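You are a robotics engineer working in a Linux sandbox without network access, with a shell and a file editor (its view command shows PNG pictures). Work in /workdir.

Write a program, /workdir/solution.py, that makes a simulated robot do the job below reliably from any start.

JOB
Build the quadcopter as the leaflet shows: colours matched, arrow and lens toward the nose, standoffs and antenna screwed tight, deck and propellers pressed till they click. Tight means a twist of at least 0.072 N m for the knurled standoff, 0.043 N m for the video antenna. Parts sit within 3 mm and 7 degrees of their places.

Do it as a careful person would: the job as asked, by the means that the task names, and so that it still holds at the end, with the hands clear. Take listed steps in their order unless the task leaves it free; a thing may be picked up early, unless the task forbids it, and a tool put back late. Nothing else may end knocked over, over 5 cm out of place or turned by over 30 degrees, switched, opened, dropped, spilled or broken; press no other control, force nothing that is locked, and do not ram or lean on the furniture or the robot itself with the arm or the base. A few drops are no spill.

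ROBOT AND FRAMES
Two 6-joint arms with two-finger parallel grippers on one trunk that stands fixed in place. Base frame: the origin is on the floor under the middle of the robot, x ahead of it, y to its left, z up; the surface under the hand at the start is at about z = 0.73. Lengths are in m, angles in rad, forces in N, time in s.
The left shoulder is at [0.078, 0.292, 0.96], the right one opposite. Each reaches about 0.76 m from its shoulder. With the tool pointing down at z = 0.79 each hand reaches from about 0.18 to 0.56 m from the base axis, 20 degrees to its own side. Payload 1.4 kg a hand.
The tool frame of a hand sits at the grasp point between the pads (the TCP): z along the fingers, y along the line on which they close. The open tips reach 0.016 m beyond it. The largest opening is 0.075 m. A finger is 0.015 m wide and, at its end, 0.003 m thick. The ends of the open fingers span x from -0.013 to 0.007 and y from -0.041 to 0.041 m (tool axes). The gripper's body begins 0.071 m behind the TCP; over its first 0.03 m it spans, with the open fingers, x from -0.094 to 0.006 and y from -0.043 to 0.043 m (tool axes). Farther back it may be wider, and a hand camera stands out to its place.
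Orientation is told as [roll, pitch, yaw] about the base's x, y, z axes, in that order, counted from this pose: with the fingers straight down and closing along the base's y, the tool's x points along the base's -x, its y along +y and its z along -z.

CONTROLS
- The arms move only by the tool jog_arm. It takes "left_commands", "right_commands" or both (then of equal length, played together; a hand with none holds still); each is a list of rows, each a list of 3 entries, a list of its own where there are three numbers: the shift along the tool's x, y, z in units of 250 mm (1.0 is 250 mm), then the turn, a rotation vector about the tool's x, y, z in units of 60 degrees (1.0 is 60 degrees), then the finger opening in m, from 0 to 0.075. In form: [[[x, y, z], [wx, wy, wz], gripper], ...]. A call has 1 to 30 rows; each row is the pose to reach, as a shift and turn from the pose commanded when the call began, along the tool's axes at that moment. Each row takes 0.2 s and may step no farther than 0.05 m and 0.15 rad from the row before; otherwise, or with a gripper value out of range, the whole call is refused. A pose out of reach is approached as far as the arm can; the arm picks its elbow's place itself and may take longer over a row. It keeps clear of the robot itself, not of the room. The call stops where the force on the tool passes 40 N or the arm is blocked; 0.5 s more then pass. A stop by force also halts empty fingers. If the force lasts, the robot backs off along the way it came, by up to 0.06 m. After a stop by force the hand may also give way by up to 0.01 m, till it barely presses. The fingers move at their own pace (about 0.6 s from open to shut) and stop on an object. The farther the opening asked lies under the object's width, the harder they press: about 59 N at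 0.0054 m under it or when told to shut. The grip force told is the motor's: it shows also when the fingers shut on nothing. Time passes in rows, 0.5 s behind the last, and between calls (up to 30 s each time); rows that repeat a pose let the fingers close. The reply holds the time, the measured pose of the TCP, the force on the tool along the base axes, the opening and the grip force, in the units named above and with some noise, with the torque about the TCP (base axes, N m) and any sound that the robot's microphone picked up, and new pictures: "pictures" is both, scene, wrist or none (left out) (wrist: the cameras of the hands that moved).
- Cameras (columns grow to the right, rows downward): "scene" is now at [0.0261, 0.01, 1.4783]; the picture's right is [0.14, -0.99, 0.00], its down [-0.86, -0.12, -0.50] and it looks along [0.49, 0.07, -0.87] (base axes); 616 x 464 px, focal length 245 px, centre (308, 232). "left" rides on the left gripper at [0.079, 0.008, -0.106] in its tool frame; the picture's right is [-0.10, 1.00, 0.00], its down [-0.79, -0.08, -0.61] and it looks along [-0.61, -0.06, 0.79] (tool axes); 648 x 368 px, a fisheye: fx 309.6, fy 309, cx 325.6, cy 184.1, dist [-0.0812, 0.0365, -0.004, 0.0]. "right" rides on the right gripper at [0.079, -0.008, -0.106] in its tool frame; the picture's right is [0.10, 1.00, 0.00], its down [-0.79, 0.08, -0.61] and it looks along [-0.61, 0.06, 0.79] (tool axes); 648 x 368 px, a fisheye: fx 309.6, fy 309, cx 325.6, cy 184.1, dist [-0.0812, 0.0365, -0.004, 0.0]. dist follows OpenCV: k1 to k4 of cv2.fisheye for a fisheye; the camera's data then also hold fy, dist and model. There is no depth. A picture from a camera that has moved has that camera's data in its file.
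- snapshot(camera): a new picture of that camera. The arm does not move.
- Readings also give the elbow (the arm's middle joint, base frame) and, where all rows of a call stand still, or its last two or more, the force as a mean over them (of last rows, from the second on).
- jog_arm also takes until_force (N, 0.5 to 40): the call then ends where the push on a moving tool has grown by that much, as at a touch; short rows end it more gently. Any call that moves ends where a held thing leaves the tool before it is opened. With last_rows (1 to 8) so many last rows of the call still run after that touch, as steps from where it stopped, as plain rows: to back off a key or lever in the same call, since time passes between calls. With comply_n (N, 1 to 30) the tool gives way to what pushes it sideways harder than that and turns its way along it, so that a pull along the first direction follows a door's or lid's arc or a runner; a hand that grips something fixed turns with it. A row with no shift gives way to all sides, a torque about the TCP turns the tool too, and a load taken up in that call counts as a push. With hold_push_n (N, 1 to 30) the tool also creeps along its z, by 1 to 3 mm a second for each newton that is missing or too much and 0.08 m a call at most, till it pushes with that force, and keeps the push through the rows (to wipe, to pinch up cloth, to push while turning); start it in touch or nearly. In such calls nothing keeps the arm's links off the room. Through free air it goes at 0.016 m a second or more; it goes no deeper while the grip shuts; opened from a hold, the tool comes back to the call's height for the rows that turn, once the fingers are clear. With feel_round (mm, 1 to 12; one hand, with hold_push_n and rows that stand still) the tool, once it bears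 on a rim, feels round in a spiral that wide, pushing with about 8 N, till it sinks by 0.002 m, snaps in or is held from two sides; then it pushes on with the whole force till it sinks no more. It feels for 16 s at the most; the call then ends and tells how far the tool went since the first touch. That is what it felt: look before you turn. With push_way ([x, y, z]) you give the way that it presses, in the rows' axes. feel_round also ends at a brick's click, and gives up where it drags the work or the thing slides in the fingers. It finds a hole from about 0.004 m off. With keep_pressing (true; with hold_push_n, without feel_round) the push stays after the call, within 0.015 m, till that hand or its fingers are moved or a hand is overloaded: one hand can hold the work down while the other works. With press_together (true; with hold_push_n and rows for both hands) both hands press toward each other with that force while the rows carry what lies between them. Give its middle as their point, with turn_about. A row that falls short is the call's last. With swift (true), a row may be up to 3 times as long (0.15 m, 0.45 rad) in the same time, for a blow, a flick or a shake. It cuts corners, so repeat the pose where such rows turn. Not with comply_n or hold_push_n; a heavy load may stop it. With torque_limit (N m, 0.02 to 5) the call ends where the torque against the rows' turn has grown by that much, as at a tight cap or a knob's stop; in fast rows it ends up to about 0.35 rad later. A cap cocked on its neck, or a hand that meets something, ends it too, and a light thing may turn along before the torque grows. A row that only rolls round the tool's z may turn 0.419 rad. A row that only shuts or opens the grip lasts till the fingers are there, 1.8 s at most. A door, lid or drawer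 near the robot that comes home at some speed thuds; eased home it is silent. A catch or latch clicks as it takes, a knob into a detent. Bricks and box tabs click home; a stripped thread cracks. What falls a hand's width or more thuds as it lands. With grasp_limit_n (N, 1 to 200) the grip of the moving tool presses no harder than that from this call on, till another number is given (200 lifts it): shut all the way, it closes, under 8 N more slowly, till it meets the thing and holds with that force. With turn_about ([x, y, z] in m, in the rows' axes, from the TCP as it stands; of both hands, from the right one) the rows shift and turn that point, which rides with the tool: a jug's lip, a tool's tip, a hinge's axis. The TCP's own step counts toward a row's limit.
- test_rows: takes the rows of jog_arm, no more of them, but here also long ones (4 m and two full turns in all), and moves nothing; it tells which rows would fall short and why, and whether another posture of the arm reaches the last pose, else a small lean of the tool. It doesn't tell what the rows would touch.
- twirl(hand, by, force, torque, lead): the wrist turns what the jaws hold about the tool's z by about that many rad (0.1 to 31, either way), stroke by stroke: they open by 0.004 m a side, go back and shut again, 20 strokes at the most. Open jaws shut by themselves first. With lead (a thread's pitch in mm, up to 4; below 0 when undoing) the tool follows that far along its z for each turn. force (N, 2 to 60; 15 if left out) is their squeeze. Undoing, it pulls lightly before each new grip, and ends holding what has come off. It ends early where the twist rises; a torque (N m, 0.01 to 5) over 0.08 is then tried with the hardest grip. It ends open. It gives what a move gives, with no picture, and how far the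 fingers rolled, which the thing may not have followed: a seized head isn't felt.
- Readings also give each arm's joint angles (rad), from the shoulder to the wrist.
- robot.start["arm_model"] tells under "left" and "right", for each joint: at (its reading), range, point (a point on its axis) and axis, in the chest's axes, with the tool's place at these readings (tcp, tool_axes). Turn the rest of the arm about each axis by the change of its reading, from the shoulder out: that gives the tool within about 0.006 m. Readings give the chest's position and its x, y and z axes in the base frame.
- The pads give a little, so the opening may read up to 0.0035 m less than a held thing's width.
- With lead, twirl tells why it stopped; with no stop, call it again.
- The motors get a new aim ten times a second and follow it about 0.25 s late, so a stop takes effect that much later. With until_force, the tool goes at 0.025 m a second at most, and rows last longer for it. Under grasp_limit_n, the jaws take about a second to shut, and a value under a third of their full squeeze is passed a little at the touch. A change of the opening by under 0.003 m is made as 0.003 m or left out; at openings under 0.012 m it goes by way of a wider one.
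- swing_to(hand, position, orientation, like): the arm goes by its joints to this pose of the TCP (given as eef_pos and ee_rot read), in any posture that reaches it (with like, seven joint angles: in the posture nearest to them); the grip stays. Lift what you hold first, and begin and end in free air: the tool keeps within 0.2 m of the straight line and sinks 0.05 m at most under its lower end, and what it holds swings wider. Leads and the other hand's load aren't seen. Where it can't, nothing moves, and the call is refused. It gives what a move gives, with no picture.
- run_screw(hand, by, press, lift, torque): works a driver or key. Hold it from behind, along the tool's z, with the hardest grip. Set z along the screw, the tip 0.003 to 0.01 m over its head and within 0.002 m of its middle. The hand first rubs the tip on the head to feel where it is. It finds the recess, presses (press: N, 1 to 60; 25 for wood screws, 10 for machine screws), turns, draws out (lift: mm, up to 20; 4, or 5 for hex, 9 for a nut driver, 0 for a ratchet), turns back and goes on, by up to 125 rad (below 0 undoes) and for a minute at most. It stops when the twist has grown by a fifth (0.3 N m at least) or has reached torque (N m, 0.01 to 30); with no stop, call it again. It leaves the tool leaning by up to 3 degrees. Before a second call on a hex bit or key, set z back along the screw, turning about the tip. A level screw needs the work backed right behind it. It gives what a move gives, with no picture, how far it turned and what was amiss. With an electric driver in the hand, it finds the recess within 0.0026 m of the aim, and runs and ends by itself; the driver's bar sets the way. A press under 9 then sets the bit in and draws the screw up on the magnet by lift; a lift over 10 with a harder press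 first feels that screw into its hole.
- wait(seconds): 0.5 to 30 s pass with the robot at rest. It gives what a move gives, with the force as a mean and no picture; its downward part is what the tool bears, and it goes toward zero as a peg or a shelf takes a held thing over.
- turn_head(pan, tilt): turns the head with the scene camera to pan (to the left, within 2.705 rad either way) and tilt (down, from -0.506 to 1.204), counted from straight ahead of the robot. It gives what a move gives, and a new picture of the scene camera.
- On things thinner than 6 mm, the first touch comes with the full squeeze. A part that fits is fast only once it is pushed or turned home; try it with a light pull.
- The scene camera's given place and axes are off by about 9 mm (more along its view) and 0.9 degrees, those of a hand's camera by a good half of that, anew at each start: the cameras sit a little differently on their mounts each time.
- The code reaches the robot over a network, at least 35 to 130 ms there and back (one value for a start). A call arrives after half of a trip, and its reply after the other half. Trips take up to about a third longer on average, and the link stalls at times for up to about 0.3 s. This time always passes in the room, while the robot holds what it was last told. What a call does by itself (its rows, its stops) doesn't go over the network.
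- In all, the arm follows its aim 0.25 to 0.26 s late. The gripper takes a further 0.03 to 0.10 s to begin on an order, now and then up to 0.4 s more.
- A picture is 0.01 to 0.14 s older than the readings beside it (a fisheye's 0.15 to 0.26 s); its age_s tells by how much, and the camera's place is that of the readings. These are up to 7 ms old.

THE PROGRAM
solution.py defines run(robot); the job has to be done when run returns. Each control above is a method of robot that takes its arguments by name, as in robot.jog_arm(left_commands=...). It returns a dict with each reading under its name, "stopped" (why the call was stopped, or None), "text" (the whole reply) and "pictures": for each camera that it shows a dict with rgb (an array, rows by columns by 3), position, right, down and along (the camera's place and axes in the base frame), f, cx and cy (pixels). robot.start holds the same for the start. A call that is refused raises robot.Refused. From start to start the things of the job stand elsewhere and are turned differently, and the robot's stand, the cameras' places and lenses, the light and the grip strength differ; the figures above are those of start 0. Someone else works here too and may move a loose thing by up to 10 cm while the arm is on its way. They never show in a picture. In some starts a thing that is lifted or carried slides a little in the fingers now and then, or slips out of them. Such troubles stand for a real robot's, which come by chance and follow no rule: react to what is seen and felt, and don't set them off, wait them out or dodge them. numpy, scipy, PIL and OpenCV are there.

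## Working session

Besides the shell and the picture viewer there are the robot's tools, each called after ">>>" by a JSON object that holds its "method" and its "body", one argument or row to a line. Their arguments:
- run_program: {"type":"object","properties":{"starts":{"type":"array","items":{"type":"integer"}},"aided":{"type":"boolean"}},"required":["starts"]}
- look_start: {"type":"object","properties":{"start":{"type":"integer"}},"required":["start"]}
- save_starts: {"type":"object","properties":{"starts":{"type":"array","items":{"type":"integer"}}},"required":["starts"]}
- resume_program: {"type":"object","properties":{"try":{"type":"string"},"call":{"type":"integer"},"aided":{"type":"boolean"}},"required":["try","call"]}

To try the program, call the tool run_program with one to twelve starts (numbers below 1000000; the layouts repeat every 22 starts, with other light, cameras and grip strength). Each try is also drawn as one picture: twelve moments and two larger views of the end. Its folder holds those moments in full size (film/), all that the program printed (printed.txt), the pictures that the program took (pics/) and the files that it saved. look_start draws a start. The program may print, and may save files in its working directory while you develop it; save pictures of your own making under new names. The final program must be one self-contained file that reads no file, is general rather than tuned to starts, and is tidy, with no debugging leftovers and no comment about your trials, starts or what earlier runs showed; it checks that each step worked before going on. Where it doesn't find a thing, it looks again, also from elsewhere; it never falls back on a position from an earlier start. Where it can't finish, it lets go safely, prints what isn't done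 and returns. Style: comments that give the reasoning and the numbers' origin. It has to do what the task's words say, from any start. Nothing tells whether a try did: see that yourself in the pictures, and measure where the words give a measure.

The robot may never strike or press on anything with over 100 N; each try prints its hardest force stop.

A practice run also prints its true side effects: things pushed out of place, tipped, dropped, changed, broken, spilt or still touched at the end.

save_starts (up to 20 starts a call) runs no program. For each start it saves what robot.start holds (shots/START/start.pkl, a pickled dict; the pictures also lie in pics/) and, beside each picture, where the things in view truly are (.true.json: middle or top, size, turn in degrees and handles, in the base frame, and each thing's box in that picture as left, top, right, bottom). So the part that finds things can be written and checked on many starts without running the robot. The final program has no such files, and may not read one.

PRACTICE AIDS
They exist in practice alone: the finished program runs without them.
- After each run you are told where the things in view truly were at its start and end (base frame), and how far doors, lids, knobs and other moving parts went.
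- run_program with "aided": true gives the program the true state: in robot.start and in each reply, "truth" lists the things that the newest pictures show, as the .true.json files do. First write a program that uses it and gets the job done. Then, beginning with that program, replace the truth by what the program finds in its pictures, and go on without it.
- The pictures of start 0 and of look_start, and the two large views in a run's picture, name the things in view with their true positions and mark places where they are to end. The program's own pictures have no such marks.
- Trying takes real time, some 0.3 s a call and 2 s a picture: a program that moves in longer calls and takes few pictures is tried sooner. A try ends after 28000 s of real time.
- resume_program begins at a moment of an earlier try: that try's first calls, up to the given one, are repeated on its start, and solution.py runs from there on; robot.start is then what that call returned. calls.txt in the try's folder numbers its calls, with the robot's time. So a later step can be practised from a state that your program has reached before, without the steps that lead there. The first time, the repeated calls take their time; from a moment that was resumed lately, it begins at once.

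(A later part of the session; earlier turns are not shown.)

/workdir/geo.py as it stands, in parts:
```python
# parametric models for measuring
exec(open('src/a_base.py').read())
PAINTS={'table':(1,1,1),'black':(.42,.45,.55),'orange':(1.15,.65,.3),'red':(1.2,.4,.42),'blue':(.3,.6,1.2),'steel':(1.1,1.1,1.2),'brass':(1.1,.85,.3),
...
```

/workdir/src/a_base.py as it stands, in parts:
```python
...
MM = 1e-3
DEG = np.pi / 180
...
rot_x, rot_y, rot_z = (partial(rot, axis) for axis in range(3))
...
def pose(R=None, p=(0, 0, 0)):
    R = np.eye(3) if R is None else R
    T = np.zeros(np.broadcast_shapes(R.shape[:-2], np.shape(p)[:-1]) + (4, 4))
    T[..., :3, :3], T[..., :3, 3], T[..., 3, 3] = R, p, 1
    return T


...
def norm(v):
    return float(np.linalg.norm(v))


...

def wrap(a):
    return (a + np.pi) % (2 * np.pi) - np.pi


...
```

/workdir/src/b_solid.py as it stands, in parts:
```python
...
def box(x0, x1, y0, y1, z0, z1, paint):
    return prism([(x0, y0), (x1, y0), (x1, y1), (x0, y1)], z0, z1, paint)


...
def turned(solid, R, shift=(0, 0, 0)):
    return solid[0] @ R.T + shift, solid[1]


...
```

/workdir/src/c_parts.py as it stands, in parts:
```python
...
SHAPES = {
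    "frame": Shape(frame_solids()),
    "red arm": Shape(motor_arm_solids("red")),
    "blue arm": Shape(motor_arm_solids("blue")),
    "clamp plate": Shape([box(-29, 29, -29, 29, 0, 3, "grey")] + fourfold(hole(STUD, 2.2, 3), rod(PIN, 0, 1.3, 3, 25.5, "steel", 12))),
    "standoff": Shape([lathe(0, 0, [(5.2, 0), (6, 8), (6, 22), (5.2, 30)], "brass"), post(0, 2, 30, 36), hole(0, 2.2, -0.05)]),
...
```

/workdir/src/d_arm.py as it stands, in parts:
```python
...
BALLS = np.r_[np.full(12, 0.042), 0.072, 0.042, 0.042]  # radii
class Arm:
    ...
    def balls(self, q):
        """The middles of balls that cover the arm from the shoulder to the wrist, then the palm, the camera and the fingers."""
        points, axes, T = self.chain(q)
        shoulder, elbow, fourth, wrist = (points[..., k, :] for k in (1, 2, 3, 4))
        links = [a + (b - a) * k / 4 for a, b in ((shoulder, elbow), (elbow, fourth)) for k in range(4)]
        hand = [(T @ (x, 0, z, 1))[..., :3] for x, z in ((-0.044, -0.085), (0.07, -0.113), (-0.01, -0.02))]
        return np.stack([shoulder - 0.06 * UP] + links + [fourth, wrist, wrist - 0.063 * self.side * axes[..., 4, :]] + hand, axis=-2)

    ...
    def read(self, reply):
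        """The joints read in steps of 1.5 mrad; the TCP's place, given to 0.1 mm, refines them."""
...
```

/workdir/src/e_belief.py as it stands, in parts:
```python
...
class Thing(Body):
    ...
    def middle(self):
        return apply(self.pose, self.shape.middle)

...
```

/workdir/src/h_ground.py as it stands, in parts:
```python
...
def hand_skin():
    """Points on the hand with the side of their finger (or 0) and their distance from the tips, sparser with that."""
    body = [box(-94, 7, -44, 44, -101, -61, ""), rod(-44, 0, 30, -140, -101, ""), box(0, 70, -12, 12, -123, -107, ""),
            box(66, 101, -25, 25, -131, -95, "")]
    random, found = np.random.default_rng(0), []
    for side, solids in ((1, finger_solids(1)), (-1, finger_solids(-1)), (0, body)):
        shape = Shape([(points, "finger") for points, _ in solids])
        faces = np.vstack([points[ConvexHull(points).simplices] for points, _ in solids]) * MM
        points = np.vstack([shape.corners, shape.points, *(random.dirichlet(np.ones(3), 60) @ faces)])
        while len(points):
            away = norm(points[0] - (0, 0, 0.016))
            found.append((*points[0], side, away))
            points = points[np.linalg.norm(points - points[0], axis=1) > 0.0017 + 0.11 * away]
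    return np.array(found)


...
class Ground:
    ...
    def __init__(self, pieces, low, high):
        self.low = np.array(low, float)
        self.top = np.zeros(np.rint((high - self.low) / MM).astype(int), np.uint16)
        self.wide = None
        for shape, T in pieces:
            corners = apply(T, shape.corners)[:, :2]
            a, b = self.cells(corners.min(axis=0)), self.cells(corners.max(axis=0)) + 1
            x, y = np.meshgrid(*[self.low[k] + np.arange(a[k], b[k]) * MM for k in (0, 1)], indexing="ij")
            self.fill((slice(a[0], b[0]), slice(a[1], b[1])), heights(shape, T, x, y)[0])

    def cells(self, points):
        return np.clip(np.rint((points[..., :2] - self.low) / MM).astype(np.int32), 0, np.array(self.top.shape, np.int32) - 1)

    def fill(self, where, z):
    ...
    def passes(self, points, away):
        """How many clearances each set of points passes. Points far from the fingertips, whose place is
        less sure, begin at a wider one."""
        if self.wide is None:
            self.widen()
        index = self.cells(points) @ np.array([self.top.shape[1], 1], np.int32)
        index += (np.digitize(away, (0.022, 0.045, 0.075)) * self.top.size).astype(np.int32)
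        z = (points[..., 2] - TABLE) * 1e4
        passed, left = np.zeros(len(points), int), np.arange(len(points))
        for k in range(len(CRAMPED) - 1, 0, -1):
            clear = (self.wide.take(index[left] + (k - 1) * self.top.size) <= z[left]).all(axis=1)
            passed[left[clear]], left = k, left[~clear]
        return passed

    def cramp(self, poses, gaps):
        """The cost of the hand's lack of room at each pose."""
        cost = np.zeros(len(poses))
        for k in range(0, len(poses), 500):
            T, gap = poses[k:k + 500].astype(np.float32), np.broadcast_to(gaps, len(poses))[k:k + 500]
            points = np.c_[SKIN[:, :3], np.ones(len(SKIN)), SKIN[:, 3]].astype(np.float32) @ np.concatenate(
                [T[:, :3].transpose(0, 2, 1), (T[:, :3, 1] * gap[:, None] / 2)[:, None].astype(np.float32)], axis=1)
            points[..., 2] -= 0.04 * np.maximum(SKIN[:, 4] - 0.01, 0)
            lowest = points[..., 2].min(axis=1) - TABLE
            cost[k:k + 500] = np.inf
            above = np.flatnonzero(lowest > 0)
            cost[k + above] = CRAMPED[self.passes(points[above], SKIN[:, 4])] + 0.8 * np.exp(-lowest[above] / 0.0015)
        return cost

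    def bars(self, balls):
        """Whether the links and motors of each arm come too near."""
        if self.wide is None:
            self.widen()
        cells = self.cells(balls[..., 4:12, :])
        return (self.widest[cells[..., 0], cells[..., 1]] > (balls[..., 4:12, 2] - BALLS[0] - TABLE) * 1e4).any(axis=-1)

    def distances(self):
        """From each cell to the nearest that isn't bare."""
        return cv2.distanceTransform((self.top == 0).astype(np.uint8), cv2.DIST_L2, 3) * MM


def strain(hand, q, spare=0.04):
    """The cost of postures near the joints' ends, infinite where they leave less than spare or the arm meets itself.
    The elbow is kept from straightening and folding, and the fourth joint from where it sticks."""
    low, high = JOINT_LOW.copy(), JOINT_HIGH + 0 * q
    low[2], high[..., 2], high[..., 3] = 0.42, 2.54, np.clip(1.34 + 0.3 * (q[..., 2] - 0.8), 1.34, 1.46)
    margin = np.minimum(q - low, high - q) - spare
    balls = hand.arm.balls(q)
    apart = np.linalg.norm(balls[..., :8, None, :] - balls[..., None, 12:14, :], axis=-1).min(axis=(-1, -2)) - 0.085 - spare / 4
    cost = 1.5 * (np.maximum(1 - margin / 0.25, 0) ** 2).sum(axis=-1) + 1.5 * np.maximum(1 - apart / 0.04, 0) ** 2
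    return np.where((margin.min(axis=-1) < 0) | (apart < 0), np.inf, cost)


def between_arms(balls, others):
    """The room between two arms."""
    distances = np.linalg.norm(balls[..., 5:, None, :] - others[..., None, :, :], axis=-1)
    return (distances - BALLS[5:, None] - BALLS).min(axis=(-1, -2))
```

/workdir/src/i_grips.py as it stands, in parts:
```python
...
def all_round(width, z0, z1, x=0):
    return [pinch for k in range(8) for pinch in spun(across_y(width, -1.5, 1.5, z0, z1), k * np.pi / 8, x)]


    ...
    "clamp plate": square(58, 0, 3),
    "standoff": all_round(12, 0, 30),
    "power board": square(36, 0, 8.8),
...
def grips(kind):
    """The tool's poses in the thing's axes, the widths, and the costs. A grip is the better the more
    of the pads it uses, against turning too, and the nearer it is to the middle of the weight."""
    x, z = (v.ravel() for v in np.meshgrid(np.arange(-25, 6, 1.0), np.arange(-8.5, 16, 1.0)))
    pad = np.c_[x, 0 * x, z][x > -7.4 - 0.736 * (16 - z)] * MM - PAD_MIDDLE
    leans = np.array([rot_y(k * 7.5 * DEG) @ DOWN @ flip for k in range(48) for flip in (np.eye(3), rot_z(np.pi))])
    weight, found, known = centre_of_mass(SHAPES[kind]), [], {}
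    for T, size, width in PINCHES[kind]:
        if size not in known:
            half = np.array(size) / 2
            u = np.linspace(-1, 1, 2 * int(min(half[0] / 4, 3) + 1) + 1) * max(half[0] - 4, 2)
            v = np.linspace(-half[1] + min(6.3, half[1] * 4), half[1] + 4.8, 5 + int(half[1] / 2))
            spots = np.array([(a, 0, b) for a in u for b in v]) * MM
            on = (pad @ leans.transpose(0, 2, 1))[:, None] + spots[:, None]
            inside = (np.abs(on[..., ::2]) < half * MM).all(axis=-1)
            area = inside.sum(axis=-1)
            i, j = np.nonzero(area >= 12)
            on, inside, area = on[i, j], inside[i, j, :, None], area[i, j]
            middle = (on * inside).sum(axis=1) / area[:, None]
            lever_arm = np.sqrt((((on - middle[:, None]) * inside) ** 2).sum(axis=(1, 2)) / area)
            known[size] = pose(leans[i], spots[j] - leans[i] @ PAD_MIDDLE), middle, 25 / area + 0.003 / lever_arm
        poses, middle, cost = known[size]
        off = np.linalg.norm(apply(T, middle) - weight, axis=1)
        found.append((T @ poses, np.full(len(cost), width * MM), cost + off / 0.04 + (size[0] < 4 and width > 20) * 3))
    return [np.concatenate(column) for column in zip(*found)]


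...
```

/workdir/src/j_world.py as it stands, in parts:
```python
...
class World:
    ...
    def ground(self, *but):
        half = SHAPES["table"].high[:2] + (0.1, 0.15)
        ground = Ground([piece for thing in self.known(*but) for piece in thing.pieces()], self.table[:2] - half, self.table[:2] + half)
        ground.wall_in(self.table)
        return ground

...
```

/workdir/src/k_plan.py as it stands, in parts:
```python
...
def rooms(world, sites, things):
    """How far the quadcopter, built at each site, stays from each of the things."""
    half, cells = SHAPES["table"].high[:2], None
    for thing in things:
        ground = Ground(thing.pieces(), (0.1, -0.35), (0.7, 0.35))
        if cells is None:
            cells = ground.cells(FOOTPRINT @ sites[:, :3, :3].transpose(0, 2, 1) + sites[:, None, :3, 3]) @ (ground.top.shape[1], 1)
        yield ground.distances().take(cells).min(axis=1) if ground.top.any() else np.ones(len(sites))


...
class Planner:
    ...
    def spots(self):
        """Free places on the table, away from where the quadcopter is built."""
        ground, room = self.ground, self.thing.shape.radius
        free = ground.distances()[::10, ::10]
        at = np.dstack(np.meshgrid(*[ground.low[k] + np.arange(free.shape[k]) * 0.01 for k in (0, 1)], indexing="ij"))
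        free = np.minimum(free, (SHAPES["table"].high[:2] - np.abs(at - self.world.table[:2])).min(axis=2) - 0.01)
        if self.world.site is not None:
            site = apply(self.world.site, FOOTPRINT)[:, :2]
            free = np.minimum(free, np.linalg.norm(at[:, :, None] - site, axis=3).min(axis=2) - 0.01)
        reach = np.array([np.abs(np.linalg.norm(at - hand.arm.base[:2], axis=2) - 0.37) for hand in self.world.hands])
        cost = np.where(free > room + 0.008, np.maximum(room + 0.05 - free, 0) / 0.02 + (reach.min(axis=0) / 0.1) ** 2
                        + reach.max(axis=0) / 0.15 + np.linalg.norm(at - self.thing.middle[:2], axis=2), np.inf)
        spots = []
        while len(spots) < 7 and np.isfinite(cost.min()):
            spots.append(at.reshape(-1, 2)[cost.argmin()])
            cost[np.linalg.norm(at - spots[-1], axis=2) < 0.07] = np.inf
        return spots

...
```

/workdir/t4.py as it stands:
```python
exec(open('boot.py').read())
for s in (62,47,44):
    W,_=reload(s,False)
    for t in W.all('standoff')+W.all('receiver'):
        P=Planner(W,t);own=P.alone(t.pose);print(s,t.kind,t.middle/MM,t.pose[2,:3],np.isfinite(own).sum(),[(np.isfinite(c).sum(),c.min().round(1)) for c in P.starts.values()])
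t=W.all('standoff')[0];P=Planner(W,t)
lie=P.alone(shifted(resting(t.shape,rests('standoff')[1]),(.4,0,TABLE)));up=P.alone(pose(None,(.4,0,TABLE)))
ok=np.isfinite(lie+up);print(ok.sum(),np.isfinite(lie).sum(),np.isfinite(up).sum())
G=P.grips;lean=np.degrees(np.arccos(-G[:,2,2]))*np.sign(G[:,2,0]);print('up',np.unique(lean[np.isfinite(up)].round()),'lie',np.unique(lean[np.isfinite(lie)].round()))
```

```bash
cd /workdir && ./py - <<'E'
s=open('src/h_ground.py').read()
s=s.replace('''box(66, 101, -25, 25, -131, -95, "")]''','''turned(box(-16, 16, -25, 25, -16, 16, ""), rot_y(-38 * DEG), (84, 0, -113))]''')
s=s.replace('points[..., 2] -= 0.04 * np.maximum','points[..., 2] -= 0.03 * np.maximum')
s=s.replace('''        return np.clip(np.rint((points[..., :2] - self.low) / MM).astype(np.int32), 0, np.array(self.top.shape, np.int32) - 1)
''','''        return tuple(np.clip(((points[..., k] - float(self.low[k])) * 1000 + 0.5).astype(np.int32), 0, self.top.shape[k] - 1) for k in (0, 1))
''')
s=s.replace('''a, b = self.cells(corners.min(axis=0)), self.cells(corners.max(axis=0)) + 1''','''a, b = self.cells(corners.min(axis=0)), np.add(self.cells(corners.max(axis=0)), 1)''')
s=s.replace('''        index = self.cells(points) @ np.array([self.top.shape[1], 1], np.int32)
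        index += (np.digitize(away, (0.022, 0.045, 0.075)) * self.top.size).astype(np.int32)
''','''        i, j = self.cells(points)
        index = i * self.top.shape[1] + j + (np.digitize(away, (0.022, 0.045, 0.075)) * self.top.size).astype(np.int32)
''')
s=s.replace('''        cells = self.cells(balls[..., 4:12, :])
        return (self.widest[cells[..., 0], cells[..., 1]] >''','''        return (self.widest[self.cells(balls[..., 4:12, :])] >''')
s=s.replace('''    apart = np.linalg.norm(balls[..., :8, None, :] - balls[..., None, 12:14, :], axis=-1).min(axis=(-1, -2)) - 0.085''','''    apart = distances(balls[..., :8, :], balls[..., 12:14, :]).min(axis=(-1, -2)) - 0.085''')
s=s.replace('''    distances = np.linalg.norm(balls[..., 5:, None, :] - others[..., None, :, :], axis=-1)
    return (distances - BALLS[5:, None] - BALLS).min(axis=(-1, -2))''','''    return (distances(balls[..., 7:, :], others[..., 4:, :]) - BALLS[7:, None] - BALLS[4:]).min(axis=(-1, -2))''')
s=s.replace('    def distances(self):','    def room(self):')
open('src/h_ground.py','w').write(s)
s=open('src/a_base.py').read()
s=s.replace('''def wrap(a):''','''def distances(A, B):
    """From each of the points A to each of the points B."""
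    return np.sqrt(sum((A[..., :, None, k] - B[..., None, :, k]) ** 2 for k in range(A.shape[-1])))


def wrap(a):''')
open('src/a_base.py','w').write(s)
s=open('src/k_plan.py').read()
s=s.replace('.distances()','.room()').replace(" + sites[:, None, :3, 3]) @ (ground.top.shape[1], 1)"," + sites[:, None, :3, 3])").replace('ground.room().take(cells)','ground.room()[cells]')
s=s.replace("    half, cells = SHAPES[\"table\"].high[:2], None\n","    cells = None\n")
s=s.replace('np.linalg.norm(at[:, :, None] - site, axis=3).min(axis=2)','distances(at, site).min(axis=2)')
open('src/k_plan.py','w').write(s)
s=open('src/i_grips.py').read()
s=s.replace('''            u = np.linspace(-1, 1, 2 * int(min(half[0] / 4, 3) + 1) + 1) * max(half[0] - 4, 2)
''','''            u = np.linspace(-1, 1, 2 * int(min(half[0] / 4, 3)) + 3) * (half[0] - 2) if half[0] > 4 else (-4.6, -3.3, 0, 3.3, 4.6)
''')
s=s.replace('''            i, j = np.nonzero(area >= 12)
''','''            # On a narrow face the pad needn't reach beyond the middle.
            i, j = np.nonzero((area >= 12) & ((half[0] > 4) | (np.outer(leans[:, 0, 2], spots[:, 0]) < -0.3 * np.abs(spots[:, 0]) + 1e-9)))
''')
s=s.replace('''    "standoff": all_round(12, 0, 30),''','''    "standoff": all_round(12, 0, 30) + [(pose(rot_x(np.pi / 2), (0, 0, 18 * MM)), (7, 7), 36)],''')
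s=s.replace("cost + off / 0.04 + (size[0] < 4 and width > 20) * 3","cost + off / 0.04 + (size[0] < 8 and width > 20) * 3")
open('src/i_grips.py','w').write(s)
E
./py t4.py | tail -14; (timeout 500 ./py mock.py 62 44 47 > v/o1.txt 2>&1 & timeout 500 ./py mock.py 58 48 49 > v/o2.txt 2>&1; wait; cat v/o1.txt v/o2.txt)
```

```text
62 standoff [ 337.76 -459.94  735.82] [-0.71 -0.71 -0.  ] 790 [(np.int64(0), np.float64(inf)), (np.int64(126), np.float64(3.2))]
62 receiver [ 315.94 -111.09  739.38] [ 0. -0.  1.] 3073 [(np.int64(1244), np.float64(1.2)), (np.int64(1688), np.float64(1.1))]
47 standoff [ 366.49 -335.26  735.93] [-0.71 -0.71 -0.  ] 781 [(np.int64(0), np.float64(inf)), (np.int64(339), np.float64(1.9))]
47 standoff [ 437.73 -267.72  735.86] [-0.71 -0.71  0.  ] 790 [(np.int64(2), np.float64(11.6)), (np.int64(390), np.float64(1.9))]
47 standoff [ 701.31 -252.82  735.88] [ 0.71 -0.71  0.  ] 790 [(np.int64(0), np.float64(inf)), (np.int64(15), np.float64(4.6))]
47 standoff [ 569.12 -391.5   735.45] [ 0.7  -0.71  0.1 ] 707 [(np.int64(0), np.float64(inf)), (np.int64(18), np.float64(9.5))]
47 receiver [ 777.97 -397.68  739.53] [-0. -0.  1.] 3110 [(np.int64(0), np.float64(inf)), (np.int64(0), np.float64(inf))]
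44 standoff [ 359.61 -246.8   735.91] [-0.71 -0.71 -0.  ] 795 [(np.int64(17), np.float64(7.6)), (np.int64(311), np.float64(1.9))]
44 standoff [534.17 -33.57 735.87] [ 0.71 -0.71 -0.  ] 792 [(np.int64(84), np.float64(4.3)), (np.int64(102), np.float64(2.2))]
44 standoff [ 659.4  -228.7   735.92] [-0.71 -0.71  0.  ] 781 [(np.int64(0), np.float64(inf)), (np.int64(38), np.float64(3.7))]
44 standoff [ 426.39 -217.92  735.91] [-0.71 -0.71  0.  ] 795 [(np.int64(3), np.float64(8.8)), (np.int64(471), np.float64(1.9))]
44 receiver [455.31 -49.61 739.34] [-0. -0.  1.] 3057 [(np.int64(299), np.float64(1.3)), (np.int64(1660), np.float64(1.1))]
11 795 4400
up [-53. -52. -45. -38. -30. -23. -22. -15.  -8.   0.   8.  15.  22.  23.  30.  38.  45.] lie [-135. -128. -120. -112. -105.  -98.  -90.  -83.  -75.  -67.  -60.  -53.    0.   45.   53.   60.   67.   75.   83.   90.   98.  105.  112.  120.  128.]
Traceback (most recent call last):
  File "/workdir/mock.py", line 52, in <module>
    if step=='frame': B.place_frame();B.log.append('site %s %.0f'%(W.site[:2,3],yaw_of(W.site)/DEG))
                      ~~~~~~~~~~~~~^^
  File "/workdir/src/n_build.py", line 32, in place_frame
    self.make_room()
    ~~~~~~~~~~~~~~^^
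  File "/workdir/src/n_build.py", line 25, in make_room
    self.put_aside(thing)
    ~~~~~~~~~~~~~~^^^^^^^
  File "/workdir/src/m_handle.py", line 87, in put_aside
    plan = self.pick(thing, Planner.aside)
  File "/workdir/mock.py", line 41, in pick
    return super().pick(thing,w)
           ~~~~~~~~~~~~^^^^^^^^^
  File "/workdir/src/m_handle.py", line 34, in pick
    self.park(self.world.other(hand))
    ~~~~~~~~~^^^^^^^^^^^^^^^^^^^^^^^^
  File "/workdir/src/l_drive.py", line 119, in park
    self.travel(hand, hand.pose_at(hand.arm.parked))
    ~~~~~~~~~~~^^^^^^^^^^^^^^^^^^^^^^^^^^^^^^^^^^^^^
  File "/workdir/src/l_drive.py", line 115, in travel
    self.move({hand: self.route(hand, goal)})
    ~~~~~~~~~^^^^^^^^^^^^^^^^^^^^^^^^^^^^^^^^
  File "/workdir/src/l_drive.py", line 62, in move
    reply = self.play({hand: hand.arm.aims_along(path) for hand, path in paths.items()}, hold, **options)
  File "/workdir/src/l_drive.py", line 50, in play
    reply = self.note(self.robot.jog_arm(**commands, **options))
                      ~~~~~~~~~~~~~~~~~~^^^^^^^^^^^^^^^^^^^^^^^
  File "/workdir/mock.py", line 24, in jog_arm
    s.check(n,a)
    ~~~~~~~^^^^^
  File "/workdir/mock.py", line 30, in check
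    P=apply(T,SKIN[:,:3]+np.outer(SKIN[:,3],(0,max(a.gap,h.arm.opening,.005)/2+.001,0)));c=s.ground.cells(P);d=(s.ground.top[c[:,0],c[:,1]]*1e-4+TABLE-P[:,2])
                                                                                                                             ~^^^^^
TypeError: tuple indices must be integers or slices, not tuple
Traceback (most recent call last):
  File "/workdir/mock.py", line 52, in <module>
    if step=='frame': B.place_frame();B.log.append('site %s %.0f'%(W.site[:2,3],yaw_of(W.site)/DEG))
                      ~~~~~~~~~~~~~^^
  File "/workdir/src/n_build.py", line 32, in place_frame
    self.make_room()
    ~~~~~~~~~~~~~~^^
  File "/workdir/src/n_build.py", line 25, in make_room
    self.put_aside(thing)
    ~~~~~~~~~~~~~~^^^^^^^
  File "/workdir/src/m_handle.py", line 87, in put_aside
    plan = self.pick(thing, Planner.aside)
  File "/workdir/mock.py", line 41, in pick
    return super().pick(thing,w)
           ~~~~~~~~~~~~^^^^^^^^^
  File "/workdir/src/m_handle.py", line 34, in pick
    self.park(self.world.other(hand))
    ~~~~~~~~~^^^^^^^^^^^^^^^^^^^^^^^^
  File "/workdir/src/l_drive.py", line 119, in park
    self.travel(hand, hand.pose_at(hand.arm.parked))
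    ~~~~~~~~~~~^^^^^^^^^^^^^^^^^^^^^^^^^^^^^^^^^^^^^
  File "/workdir/src/l_drive.py", line 115, in travel
    self.move({hand: self.route(hand, goal)})
    ~~~~~~~~~^^^^^^^^^^^^^^^^^^^^^^^^^^^^^^^^
  File "/workdir/src/l_drive.py", line 62, in move
    reply = self.play({hand: hand.arm.aims_along(path) for hand, path in paths.items()}, hold, **options)
  File "/workdir/src/l_drive.py", line 50, in play
    reply = self.note(self.robot.jog_arm(**commands, **options))
                      ~~~~~~~~~~~~~~~~~~^^^^^^^^^^^^^^^^^^^^^^^
  File "/workdir/mock.py", line 24, in jog_arm
    s.check(n,a)
    ~~~~~~~^^^^^
  File "/workdir/mock.py", line 30, in check
    P=apply(T,SKIN[:,:3]+np.outer(SKIN[:,3],(0,max(a.gap,h.arm.opening,.005)/2+.001,0)));c=s.ground.cells(P);d=(s.ground.top[c[:,0],c[:,1]]*1e-4+TABLE-P[:,2])
                                                                                                                             ~^^^^^
TypeError: tuple indices must be integers or slices, not tuple
```

```bash
cd /workdir && wc -l src/*.py && ls
```

```text
    97 src/a_base.py
    29 src/b_paint.py
   100 src/b_solid.py
   130 src/c_parts.py
   128 src/d_arm.py
   183 src/e_belief.py
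   267 src/f_see.py
   147 src/g_find.py
   122 src/h_ground.py
    94 src/i_grips.py
   182 src/j_world.py
   182 src/k_plan.py
   146 src/l_drive.py
    97 src/m_handle.py
    95 src/n_build.py
  1999 total
boot.py
crop.py
dev.py
ex1.py
ex2.py
ex3.py
ex4.py
fing.py
fitp.py
geo.py
grid.py
kerr.py
kin0.py
learn.py
learn2.py
lib0.py
lst.py
meas.py
mock.py
mont.py
pics
py
rd.py
rec.py
runs
shots
solution.py
src
src_bak1
start0
t.py
t2.py
t3.py
t4.py
v
```

```bash
cd /workdir && cat src/a_base.py src/c_parts.py src/b_solid.py
```

```text
from functools import lru_cache, partial

import cv2
import numpy as np
from scipy.linalg import block_diag
from scipy.spatial import ConvexHull
from scipy.spatial.transform import Rotation

MM = 1e-3
DEG = np.pi / 180
UP = np.array([0.0, 0.0, 1.0])


# ---------------------------------------------------------------------------
# Poses are 4 x 4 matrices, in metres. Most functions also take stacks of them.
# ---------------------------------------------------------------------------

def rot(axis, a):
    R, i, j = np.zeros(np.shape(a) + (3, 3)), (axis + 1) % 3, (axis + 2) % 3
    R[..., axis, axis] = 1
    R[..., i, i] = R[..., j, j] = np.cos(a)
    R[..., j, i], R[..., i, j] = np.sin(a), -np.sin(a)
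    return R


rot_x, rot_y, rot_z = (partial(rot, axis) for axis in range(3))


def rot_of(vector):
    return cv2.Rodrigues(np.asarray(vector, float))[0]


def vector_of(R):
    return Rotation.from_matrix(R).as_rotvec()


def pose(R=None, p=(0, 0, 0)):
    R = np.eye(3) if R is None else R
    T = np.zeros(np.broadcast_shapes(R.shape[:-2], np.shape(p)[:-1]) + (4, 4))
    T[..., :3, :3], T[..., :3, 3], T[..., 3, 3] = R, p, 1
    return T


def inv(T):
    return pose(T[:3, :3].T, -T[:3, :3].T @ T[:3, 3])


def apply(T, points):
    return np.asarray(points, float) @ T[:3, :3].T + T[:3, 3]


def shifted(T, by):
    return pose(T[..., :3, :3], T[..., :3, 3] + by)


def raised(T, by):
    return shifted(T, np.multiply.outer(by, UP))


def moved(T, step):
    """T shifted by step[:3] and turned about its own origin by step[3:]."""
    return pose(rot_of(step[3:]) @ T[..., :3, :3], T[..., :3, 3] + step[:3])


def step_between(A, B):
    """The step that moved() needs to get from A to B."""
    return np.r_[B[:3, 3] - A[:3, 3], vector_of(B[:3, :3] @ A[:3, :3].T)]


def norm(v):
    return float(np.linalg.norm(v))


def unit(v):
    return v / np.maximum(np.linalg.norm(v, axis=-1, keepdims=True), 1e-12)


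def distances(A, B):
    """From each of the points A to each of the points B."""
    return np.sqrt(sum((A[..., :, None, k] - B[..., None, :, k]) ** 2 for k in range(A.shape[-1])))


def wrap(a):
    return (a + np.pi) % (2 * np.pi) - np.pi


def yaw_of(T):
    return np.arctan2(T[1, 0] - T[0, 1], T[0, 0] + T[1, 1])


def angle_between(a, b):
    return float(np.arctan2(norm(np.cross(a, b)), np.dot(a, b)))


def swing(a, b):
    """The least rotation that takes the direction a to b."""
    return rot_of(unit(np.cross(a, b)) * angle_between(a, b))


# ---------------------------------------------------------------------------
# The things of the job, measured in close pictures (mm). Each has z up as it
# is built in; the frame's nose, the arrow and the lens point along y.
# ---------------------------------------------------------------------------

DIAGONALS = [np.pi / 4 + k * np.pi / 2 for k in range(4)]
PATCHES = ["red", "blue", "red", "blue"]
STUD, PEG, PIN, MOTOR = 33.94, 16.97, 18.38, 127.3  # from the frame's middle, along a diagonal
BED = 14.3  # the frame's upper face
# The leaflet is an A3 sheet; the middles of its figures and of its blank spots, leftward and upward.
LEAFLET_LEAN = rot_y(30 * DEG)
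FIGURES = [(164, 219), (-159, 222), (164, 120), (83, 132), (4, 132), (-78, 125), (-159, 130), (165, 36), (42, 50), (-119, 46)]
BLANKS = [(102, 78), (-18, 78), (102, 18), (-18, 18), (-60, 46), (-180, 46), (192, 18), (138, 18), (110, 156), (32, 156),
          (-24, 156), (108, 106), (56, 106), (-22, 106), (-130, 282), (-180, 282), (-60, 20), (-180, 76)]


def fourfold(*solids):
    return [turned(solid, rot_z(a)) for a in DIAGONALS for solid in solids]


def post(x, r, z0, z1, paint="steel"):
    return lathe(x, 0, [(r, z0), (r, z1 - 1), (r - 1, z1)], paint, 12)


def hole(x, r, z):
    return rod(x, 0, r, z, z + 0.05, "hole", 12)


def frame_solids():
    body = [(s * x, t * y) for s in (1, -1) for t in (1, -1) for x, y in ((32, 34), (18, 42.5))]
    solids = [prism(body, BED - 3, BED, "black"), box(-18, 18, -88, 78, BED - 3, BED, "black")]
    solids += [turned(box(10, 38.2, -6.15, 6.15, BED, BED + 0.1, paint), rot_z(a))
               for a, paint in zip(DIAGONALS, PATCHES)]
    solids += fourfold(post(STUD, 2, BED, BED + 16.5), post(PEG, 1.6, BED, BED + 6.3),
                       rod(34.5, 0, 5.7, 0, BED - 3, "hole"))
    solids += [box(-11.6, 11.6, y - 4.7, y + 4.7, 0, BED - 3, "hole") for y in (64, -72)]
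    solids += fence(12, 49, 73, 2.5, BED, BED + 9, "orange")[:3] + [box(-12, 12, 73, 75.5, BED, BED + 4.3, "orange")]
    solids += fence(14, -63, -45, 2.5, BED, BED + 8, "orange")
    return solids + [rod(0, -79, 6, BED, BED + 4, "brass"), rod(0, -79, 2.7, BED + 4, BED + 10, "brass", 12)]


def motor_arm_solids(paint):
    """Along x, with the origin where the frame's middle will be."""
    top = BED + 5.2
    return [box(11, MOTOR, -7.95, 7.95, BED, top, "black"), rod(MOTOR, 0, 14.9, BED - 0.3, top - 0.3, "black", 24),
            rod(MOTOR, 0, 13.4, top - 0.3, 24, "hole", 24),
            lathe(MOTOR, 0, [(13.7, 24), (13.7, 37), (11.5, 39.1)], paint, 24), post(MOTOR, 2, 39.1, 47),
            box(71.9, 84.2, -8.4, 8.4, BED - 0.45, top + 0.45, paint), hole(PEG, 2.2, top), hole(STUD, 2.2, top),
            lathe(MOTOR, 0, [(8.5, -0.3), (11.1, BED - 0.3)], "hole")]


def propeller_solids(paint, twist):
    blade = np.array([(x, s * w, 3.44 + s * w * twist + d) for x, w in ((5.6, 4.1), (27.7, 8), (50, 5.9), (62, 1.95))
                      for s in (1, -1) for d in (-0.6, 0.6)]), paint
    return [lathe(0, 0, [(6.55, 0), (6.55, 12), (5.6, 15.2), (3.1, 17.3)], paint), blade, turned(blade, rot_z(np.pi))]


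def battery_solids():
    e = 1.6
    body = [(s * (15 - a), t * (30 - b), z) for s in (1, -1) for t in (1, -1)
            for a, b, d in ((0, e, e), (e, 0, e), (e, e, 0)) for z in (d, 27.3 - d)]
    return [(np.array(body), "pack"), box(-11.2, 11.2, -23.4, 23.4, 27.3, 27.4, "print")]


def finger_solids(side):
    """One finger in the tool's axes, with its pad at y = 0."""
    kink = [(-25.8, 0.6, -9), (-25.8, 3.6, -9), (6, 0.5, -9), (6, 6.5, -9)]
    tip = [(x, y, z) for x, z in ((-7.4, 16), (4.5, 16), (6, 14)) for y in (0.4, 2.7)]
    back = [(-48, 0.9, -39.2), (-48, 11, -39.2), (-48, 2.4, -60), (-48, 22, -60)]
    root = [(5.7, 0.7, -60), (6.8, 22.9, -51), (6, 25.8, -60)]
    slide = [(x, y, z) for x, z in ((-62, -47), (-95, -54), (-95, -66), (-48, -66)) for y in (0, 20)]
    return [turned((np.array(points, float) * [1, side, 1], "finger"), rot_y(0.5 * DEG), (0.3, 0, 0))
            for points in (tip + kink, kink + back + root, back + slide)]


SHAPES = {
    "frame": Shape(frame_solids()),
    "red arm": Shape(motor_arm_solids("red")),
    "blue arm": Shape(motor_arm_solids("blue")),
    "clamp plate": Shape([box(-29, 29, -29, 29, 0, 3, "grey")] + fourfold(hole(STUD, 2.2, 3), rod(PIN, 0, 1.3, 3, 25.5, "steel", 12))),
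    "standoff": Shape([lathe(0, 0, [(5.2, 0), (6, 8), (6, 22), (5.2, 30)], "brass"), post(0, 2, 30, 36), hole(0, 2.2, -0.05)]),
    "power board": Shape([box(-18, 18, -18, 18, 0, 7.4, "slate"), box(-18, 18, -18, 18, 7.4, 8.8, "green")] + fourfold(hole(PIN, 1.75, 8.8))),
    "flight controller": Shape([box(-18, 18, -18, 18, 0, 11.5, "purple"), box(-3.5, 3.5, -15, 1, 11.5, 11.6, "label"),
                                prism([(-9.8, 1), (9.8, 1), (0, 15.4)], 11.5, 11.6, "label")] + fourfold(hole(PIN, 1.8, 11.5))),
    "receiver": Shape([box(-13, 13, -8, 8, 0, 19, "yellow")]),
    "nose camera": Shape([box(-11, 11, -11, 11, 0, 22.4, "white"), turned(rod(0, 0, 6.4, 11, 22.3, "hole"), rot_x(-np.pi / 2), (0, 0, 12.5))]),
    "antenna": Shape([rod(0, 0, 6, 0, 10, "brass"), rod(0, 0, 2.2, 10, 50, "black", 12), rod(0, 0, 8, 50, 66, "teal")]),
    "deck": Shape([box(-29, 29, -35, 35, 0, 3, "black")] + fence(15.8, -31, 31, 3, 3, 12.6, "orange") + fourfold(hole(STUD, 2.75, 3))),
    "battery": Shape(battery_solids()),
    "red propeller": Shape(propeller_solids("red", 0.32)),
    "blue propeller": Shape(propeller_solids("blue", -0.32)),
    "bar": Shape([box(-120, 120, -13, 13, 0, 19, "white")], 2.5),
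    "stand": Shape([box(-105, 105, -35, 35, 0, 3, "white")] + [box(x - 20, x + 20, -20, 20, 3, 12, "white") for x in (-60, 60)], 2.5),
    "rack": Shape([box(-115, 115, -20, 20, 0, 5, "white")], 2.5),
    "leaflet": Shape([turned(box(0, 1, -210, 210, 0, 297, "white"), LEAFLET_LEAN)], 8),
    "table": Shape([box(-352, 352, -510, 510, -25, 0, "table")], 8),
}
# The things and their numbers, those that are easiest to tell first.
KINDS = {"frame": 1, "red arm": 2, "blue arm": 2, "red propeller": 2, "blue propeller": 2, "deck": 1,
         "flight controller": 1, "power board": 1, "receiver": 1, "battery": 1, "antenna": 1, "standoff": 4,
         "clamp plate": 1, "stand": 1, "bar": 1, "rack": 1, "nose camera": 1}
FIXED = ("stand", "bar", "rack", "leaflet")
LANDMARKS = ("frame", "red propeller", "blue propeller", "power board", "receiver", "battery")
SYMMETRY = {"clamp plate": 4, "power board": 4, "receiver": 2, "battery": 2, "deck": 2, "red propeller": 2,
            "blue propeller": 2, "standoff": 16, "antenna": 16, "stand": 2, "bar": 2, "rack": 2}
LOOKALIKES = {"frame": [rot_z(np.pi)], "flight controller": [rot_z(k * np.pi / 2) for k in (1, 2, 3)],
              "standoff": [rot_y(np.pi)]}
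# Where things go: what bears them, their places on it (mm), and from how far above these they are guided.
CORNERS = [(STUD * np.cos(a), STUD * np.sin(a)) for a in DIAGONALS]
SEATS = {
    "red arm": ("frame", [pose(rot_z(a)) for a in DIAGONALS[::2]], 16.5),
    "blue arm": ("frame", [pose(rot_z(a)) for a in DIAGONALS[1::2]], 16.5),
    "clamp plate": ("frame", [pose(None, (0, 0, 19.5 * MM))], 11.3),
    "standoff": ("frame", [pose(None, np.array([x, y, 22.5]) * MM) for x, y in CORNERS], 8.3),
    "power board": ("clamp plate", [pose(None, (0, 0, 3 * MM))], 22.5),
    "flight controller": ("clamp plate", [pose(None, (0, 0, 11.8 * MM))], 13.7),
    "receiver": ("frame", [pose(None, np.array([0, -54, BED]) * MM)], 8),
    "nose camera": ("frame", [pose(None, np.array([0, 61, BED]) * MM)], 9),
    "antenna": ("frame", [pose(None, np.array([0, -79, BED + 4]) * MM)], 6),
    "deck": ("frame", [pose(None, (0, 0, 52.5 * MM))], 6),
    "battery": ("deck", [pose(None, (0, 0, 3 * MM))], 9.6),
    "red propeller": ("red arm", [pose(None, np.array([MOTOR, 0, 39.1]) * MM)], 8),
    "blue propeller": ("blue arm", [pose(None, np.array([MOTOR, 0, 39.1]) * MM)], 8),
}
FINGERS = [Shape(finger_solids(side), 1.5) for side in (1, -1)]
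PALM = Shape([box(-94, 7, -44, 44, -84, -61, "finger"), rod(-44, 0, 30, -198, -84, "finger")], 8)
for _finger in FINGERS:  # only the free ends are true enough to be fitted
    _finger.rank[(_finger.points[:, 2] < -0.05) | (_finger.points[:, 0] < -0.04)] = np.inf


# ---------------------------------------------------------------------------
# Shapes: unions of convex solids, given in mm, that rays can be cast at.
# ---------------------------------------------------------------------------

def prism(outline, z0, z1, paint):
    return np.array([(x, y, z) for z in (z0, z1) for x, y in outline], float), paint


def box(x0, x1, y0, y1, z0, z1, paint):
    return prism([(x0, y0), (x1, y0), (x1, y1), (x0, y1)], z0, z1, paint)


def lathe(x, y, profile, paint, n=16):
    """An upright round solid from (radius, z) pairs, as wide on average as the true circle."""
    a = (np.arange(n) + 0.5) * 2 * np.pi / n
    k = np.pi / n / np.sin(np.pi / n)
    return np.array([(x + k * r * np.cos(t), y + k * r * np.sin(t), z) for r, z in profile for t in a]), paint


def rod(x, y, r, z0, z1, paint, n=16):
    return lathe(x, y, [(r, z0), (r, z1)], paint, n)


def turned(solid, R, shift=(0, 0, 0)):
    return solid[0] @ R.T + shift, solid[1]


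def fence(x, y0, y1, wall, z0, z1, paint):
    """Four walls round the floor from -x to x and from y0 to y1."""
    return [box(-x - wall, -x, y0 - wall, y1 + wall, z0, z1, paint),
            box(x, x + wall, y0 - wall, y1 + wall, z0, z1, paint),
            box(-x, x, y0 - wall, y0, z0, z1, paint), box(-x, x, y1, y1 + wall, z0, z1, paint)]


class Shape:
    """Planes for ray casting, and points along the edges for fitting to pictures."""

    def __init__(self, solids, spacing=1.2):
        self.solids = solids
        faces, ends, sides, part, first = [], [], [], [], 0
        for points, _ in solids:
            hull = ConvexHull(points)
            eq = hull.equations
            face = (np.abs(eq[:, None] - eq[None]).max(axis=2) < 1e-5).argmax(axis=1)
            faces.append(eq[np.unique(face)] * [1, 1, 1, MM])
            for i, others in enumerate(hull.neighbors):
                for k, j in enumerate(others):
                    if i < j and face[i] != face[j]:
                        a, b = np.delete(hull.simplices[i], k)
                        n = int(np.ceil(norm(points[a] - points[b]) / spacing - 0.2))
                        ends += [(first + a, first + b)] * n
                        sides += [(eq[i, :3], eq[j, :3])] * n
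                        part += list((np.arange(n) + 0.5) / max(n, 1))
            first += len(points)
        self.corners = np.vstack([p for p, _ in solids]) * MM
        self.ends, self.part, self.sides = np.array(ends), np.array(part)[:, None], np.array(sides)
        # Any share of the points, taken by rank, lies evenly along the edges.
        self.spacing, self.rank = spacing * MM, np.arange(len(ends)) * 0.618034 % 1
        a, b = self.corners[self.ends[:, 0]], self.corners[self.ends[:, 1]]
        self.points, self.tangents = a + (b - a) * self.part, unit(b - a)
        self.sharp = (self.sides[:, 0] * self.sides[:, 1]).sum(axis=1) < np.cos(50 * DEG)
        self.faces = faces
        owner = np.repeat(np.arange(len(solids)), [len(p) for p, _ in solids])
        self.hulls = [np.vstack([self.corners[owner == k], self.points[(owner[self.ends[:, 0]] == k) & (self.rank < 0.06)]])
                      for k in range(len(solids))]
        self.paint = np.array([PAINT_NO[c] for _, c in solids])
        self.middles = np.array([(p.min(axis=0) + p.max(axis=0)) / 2 for p, _ in solids]) * MM
        self.radii = np.array([np.linalg.norm(p * MM - m, axis=1).max() for (p, _), m in zip(solids, self.middles)])
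        self.low, self.high = self.corners.min(axis=0), self.corners.max(axis=0)
        self.middle = (self.low + self.high) / 2
        self.radius = np.linalg.norm(self.corners - self.middle, axis=1).max()

    def cast(self, origin, rays, depth, paint, normal, R):
        """Enters the hits that are nearer than depth; R turns the normals into the caller's axes."""
        to = self.middles - origin
        along = rays @ to.T
        near = (along ** 2 > (to ** 2).sum(axis=1) - self.radii ** 2) & (along > -self.radii)
        for k in np.flatnonzero(near.any(axis=0)):
            i = np.flatnonzero(near[:, k])
            planes = self.faces[k]
            slope = rays[i] @ planes[:, :3].T
            t = -(planes[:, :3] @ origin + planes[:, 3]) / np.where(slope == 0, 1e-12, slope)
            enter = np.where(slope < 0, t, -np.inf)
            face = enter.argmax(axis=1)
            enter = enter.max(axis=1)
            hit = (enter < np.where(slope < 0, np.inf, t).min(axis=1)) & (enter > 0) & (enter < depth[i])
            i = i[hit]
            depth[i], paint[i], normal[i] = enter[hit], self.paint[k], planes[face[hit], :3] @ R.T


def cast(things, origin, rays):
    """Depth, paint and normal of what the rays hit first among things, a list of (shape, pose)."""
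    depth, paint, normal = np.full(len(rays), 9.0), np.zeros(len(rays), int), np.zeros((len(rays), 3))
    for shape, T in things:
        to = apply(T, shape.middle) - origin
        if ((rays @ to) ** 2 > to @ to - shape.radius ** 2).any():
            shape.cast(apply(inv(T), origin), rays @ T[:3, :3], depth, paint, normal, T[:3, :3])
    return depth, paint, normal
```

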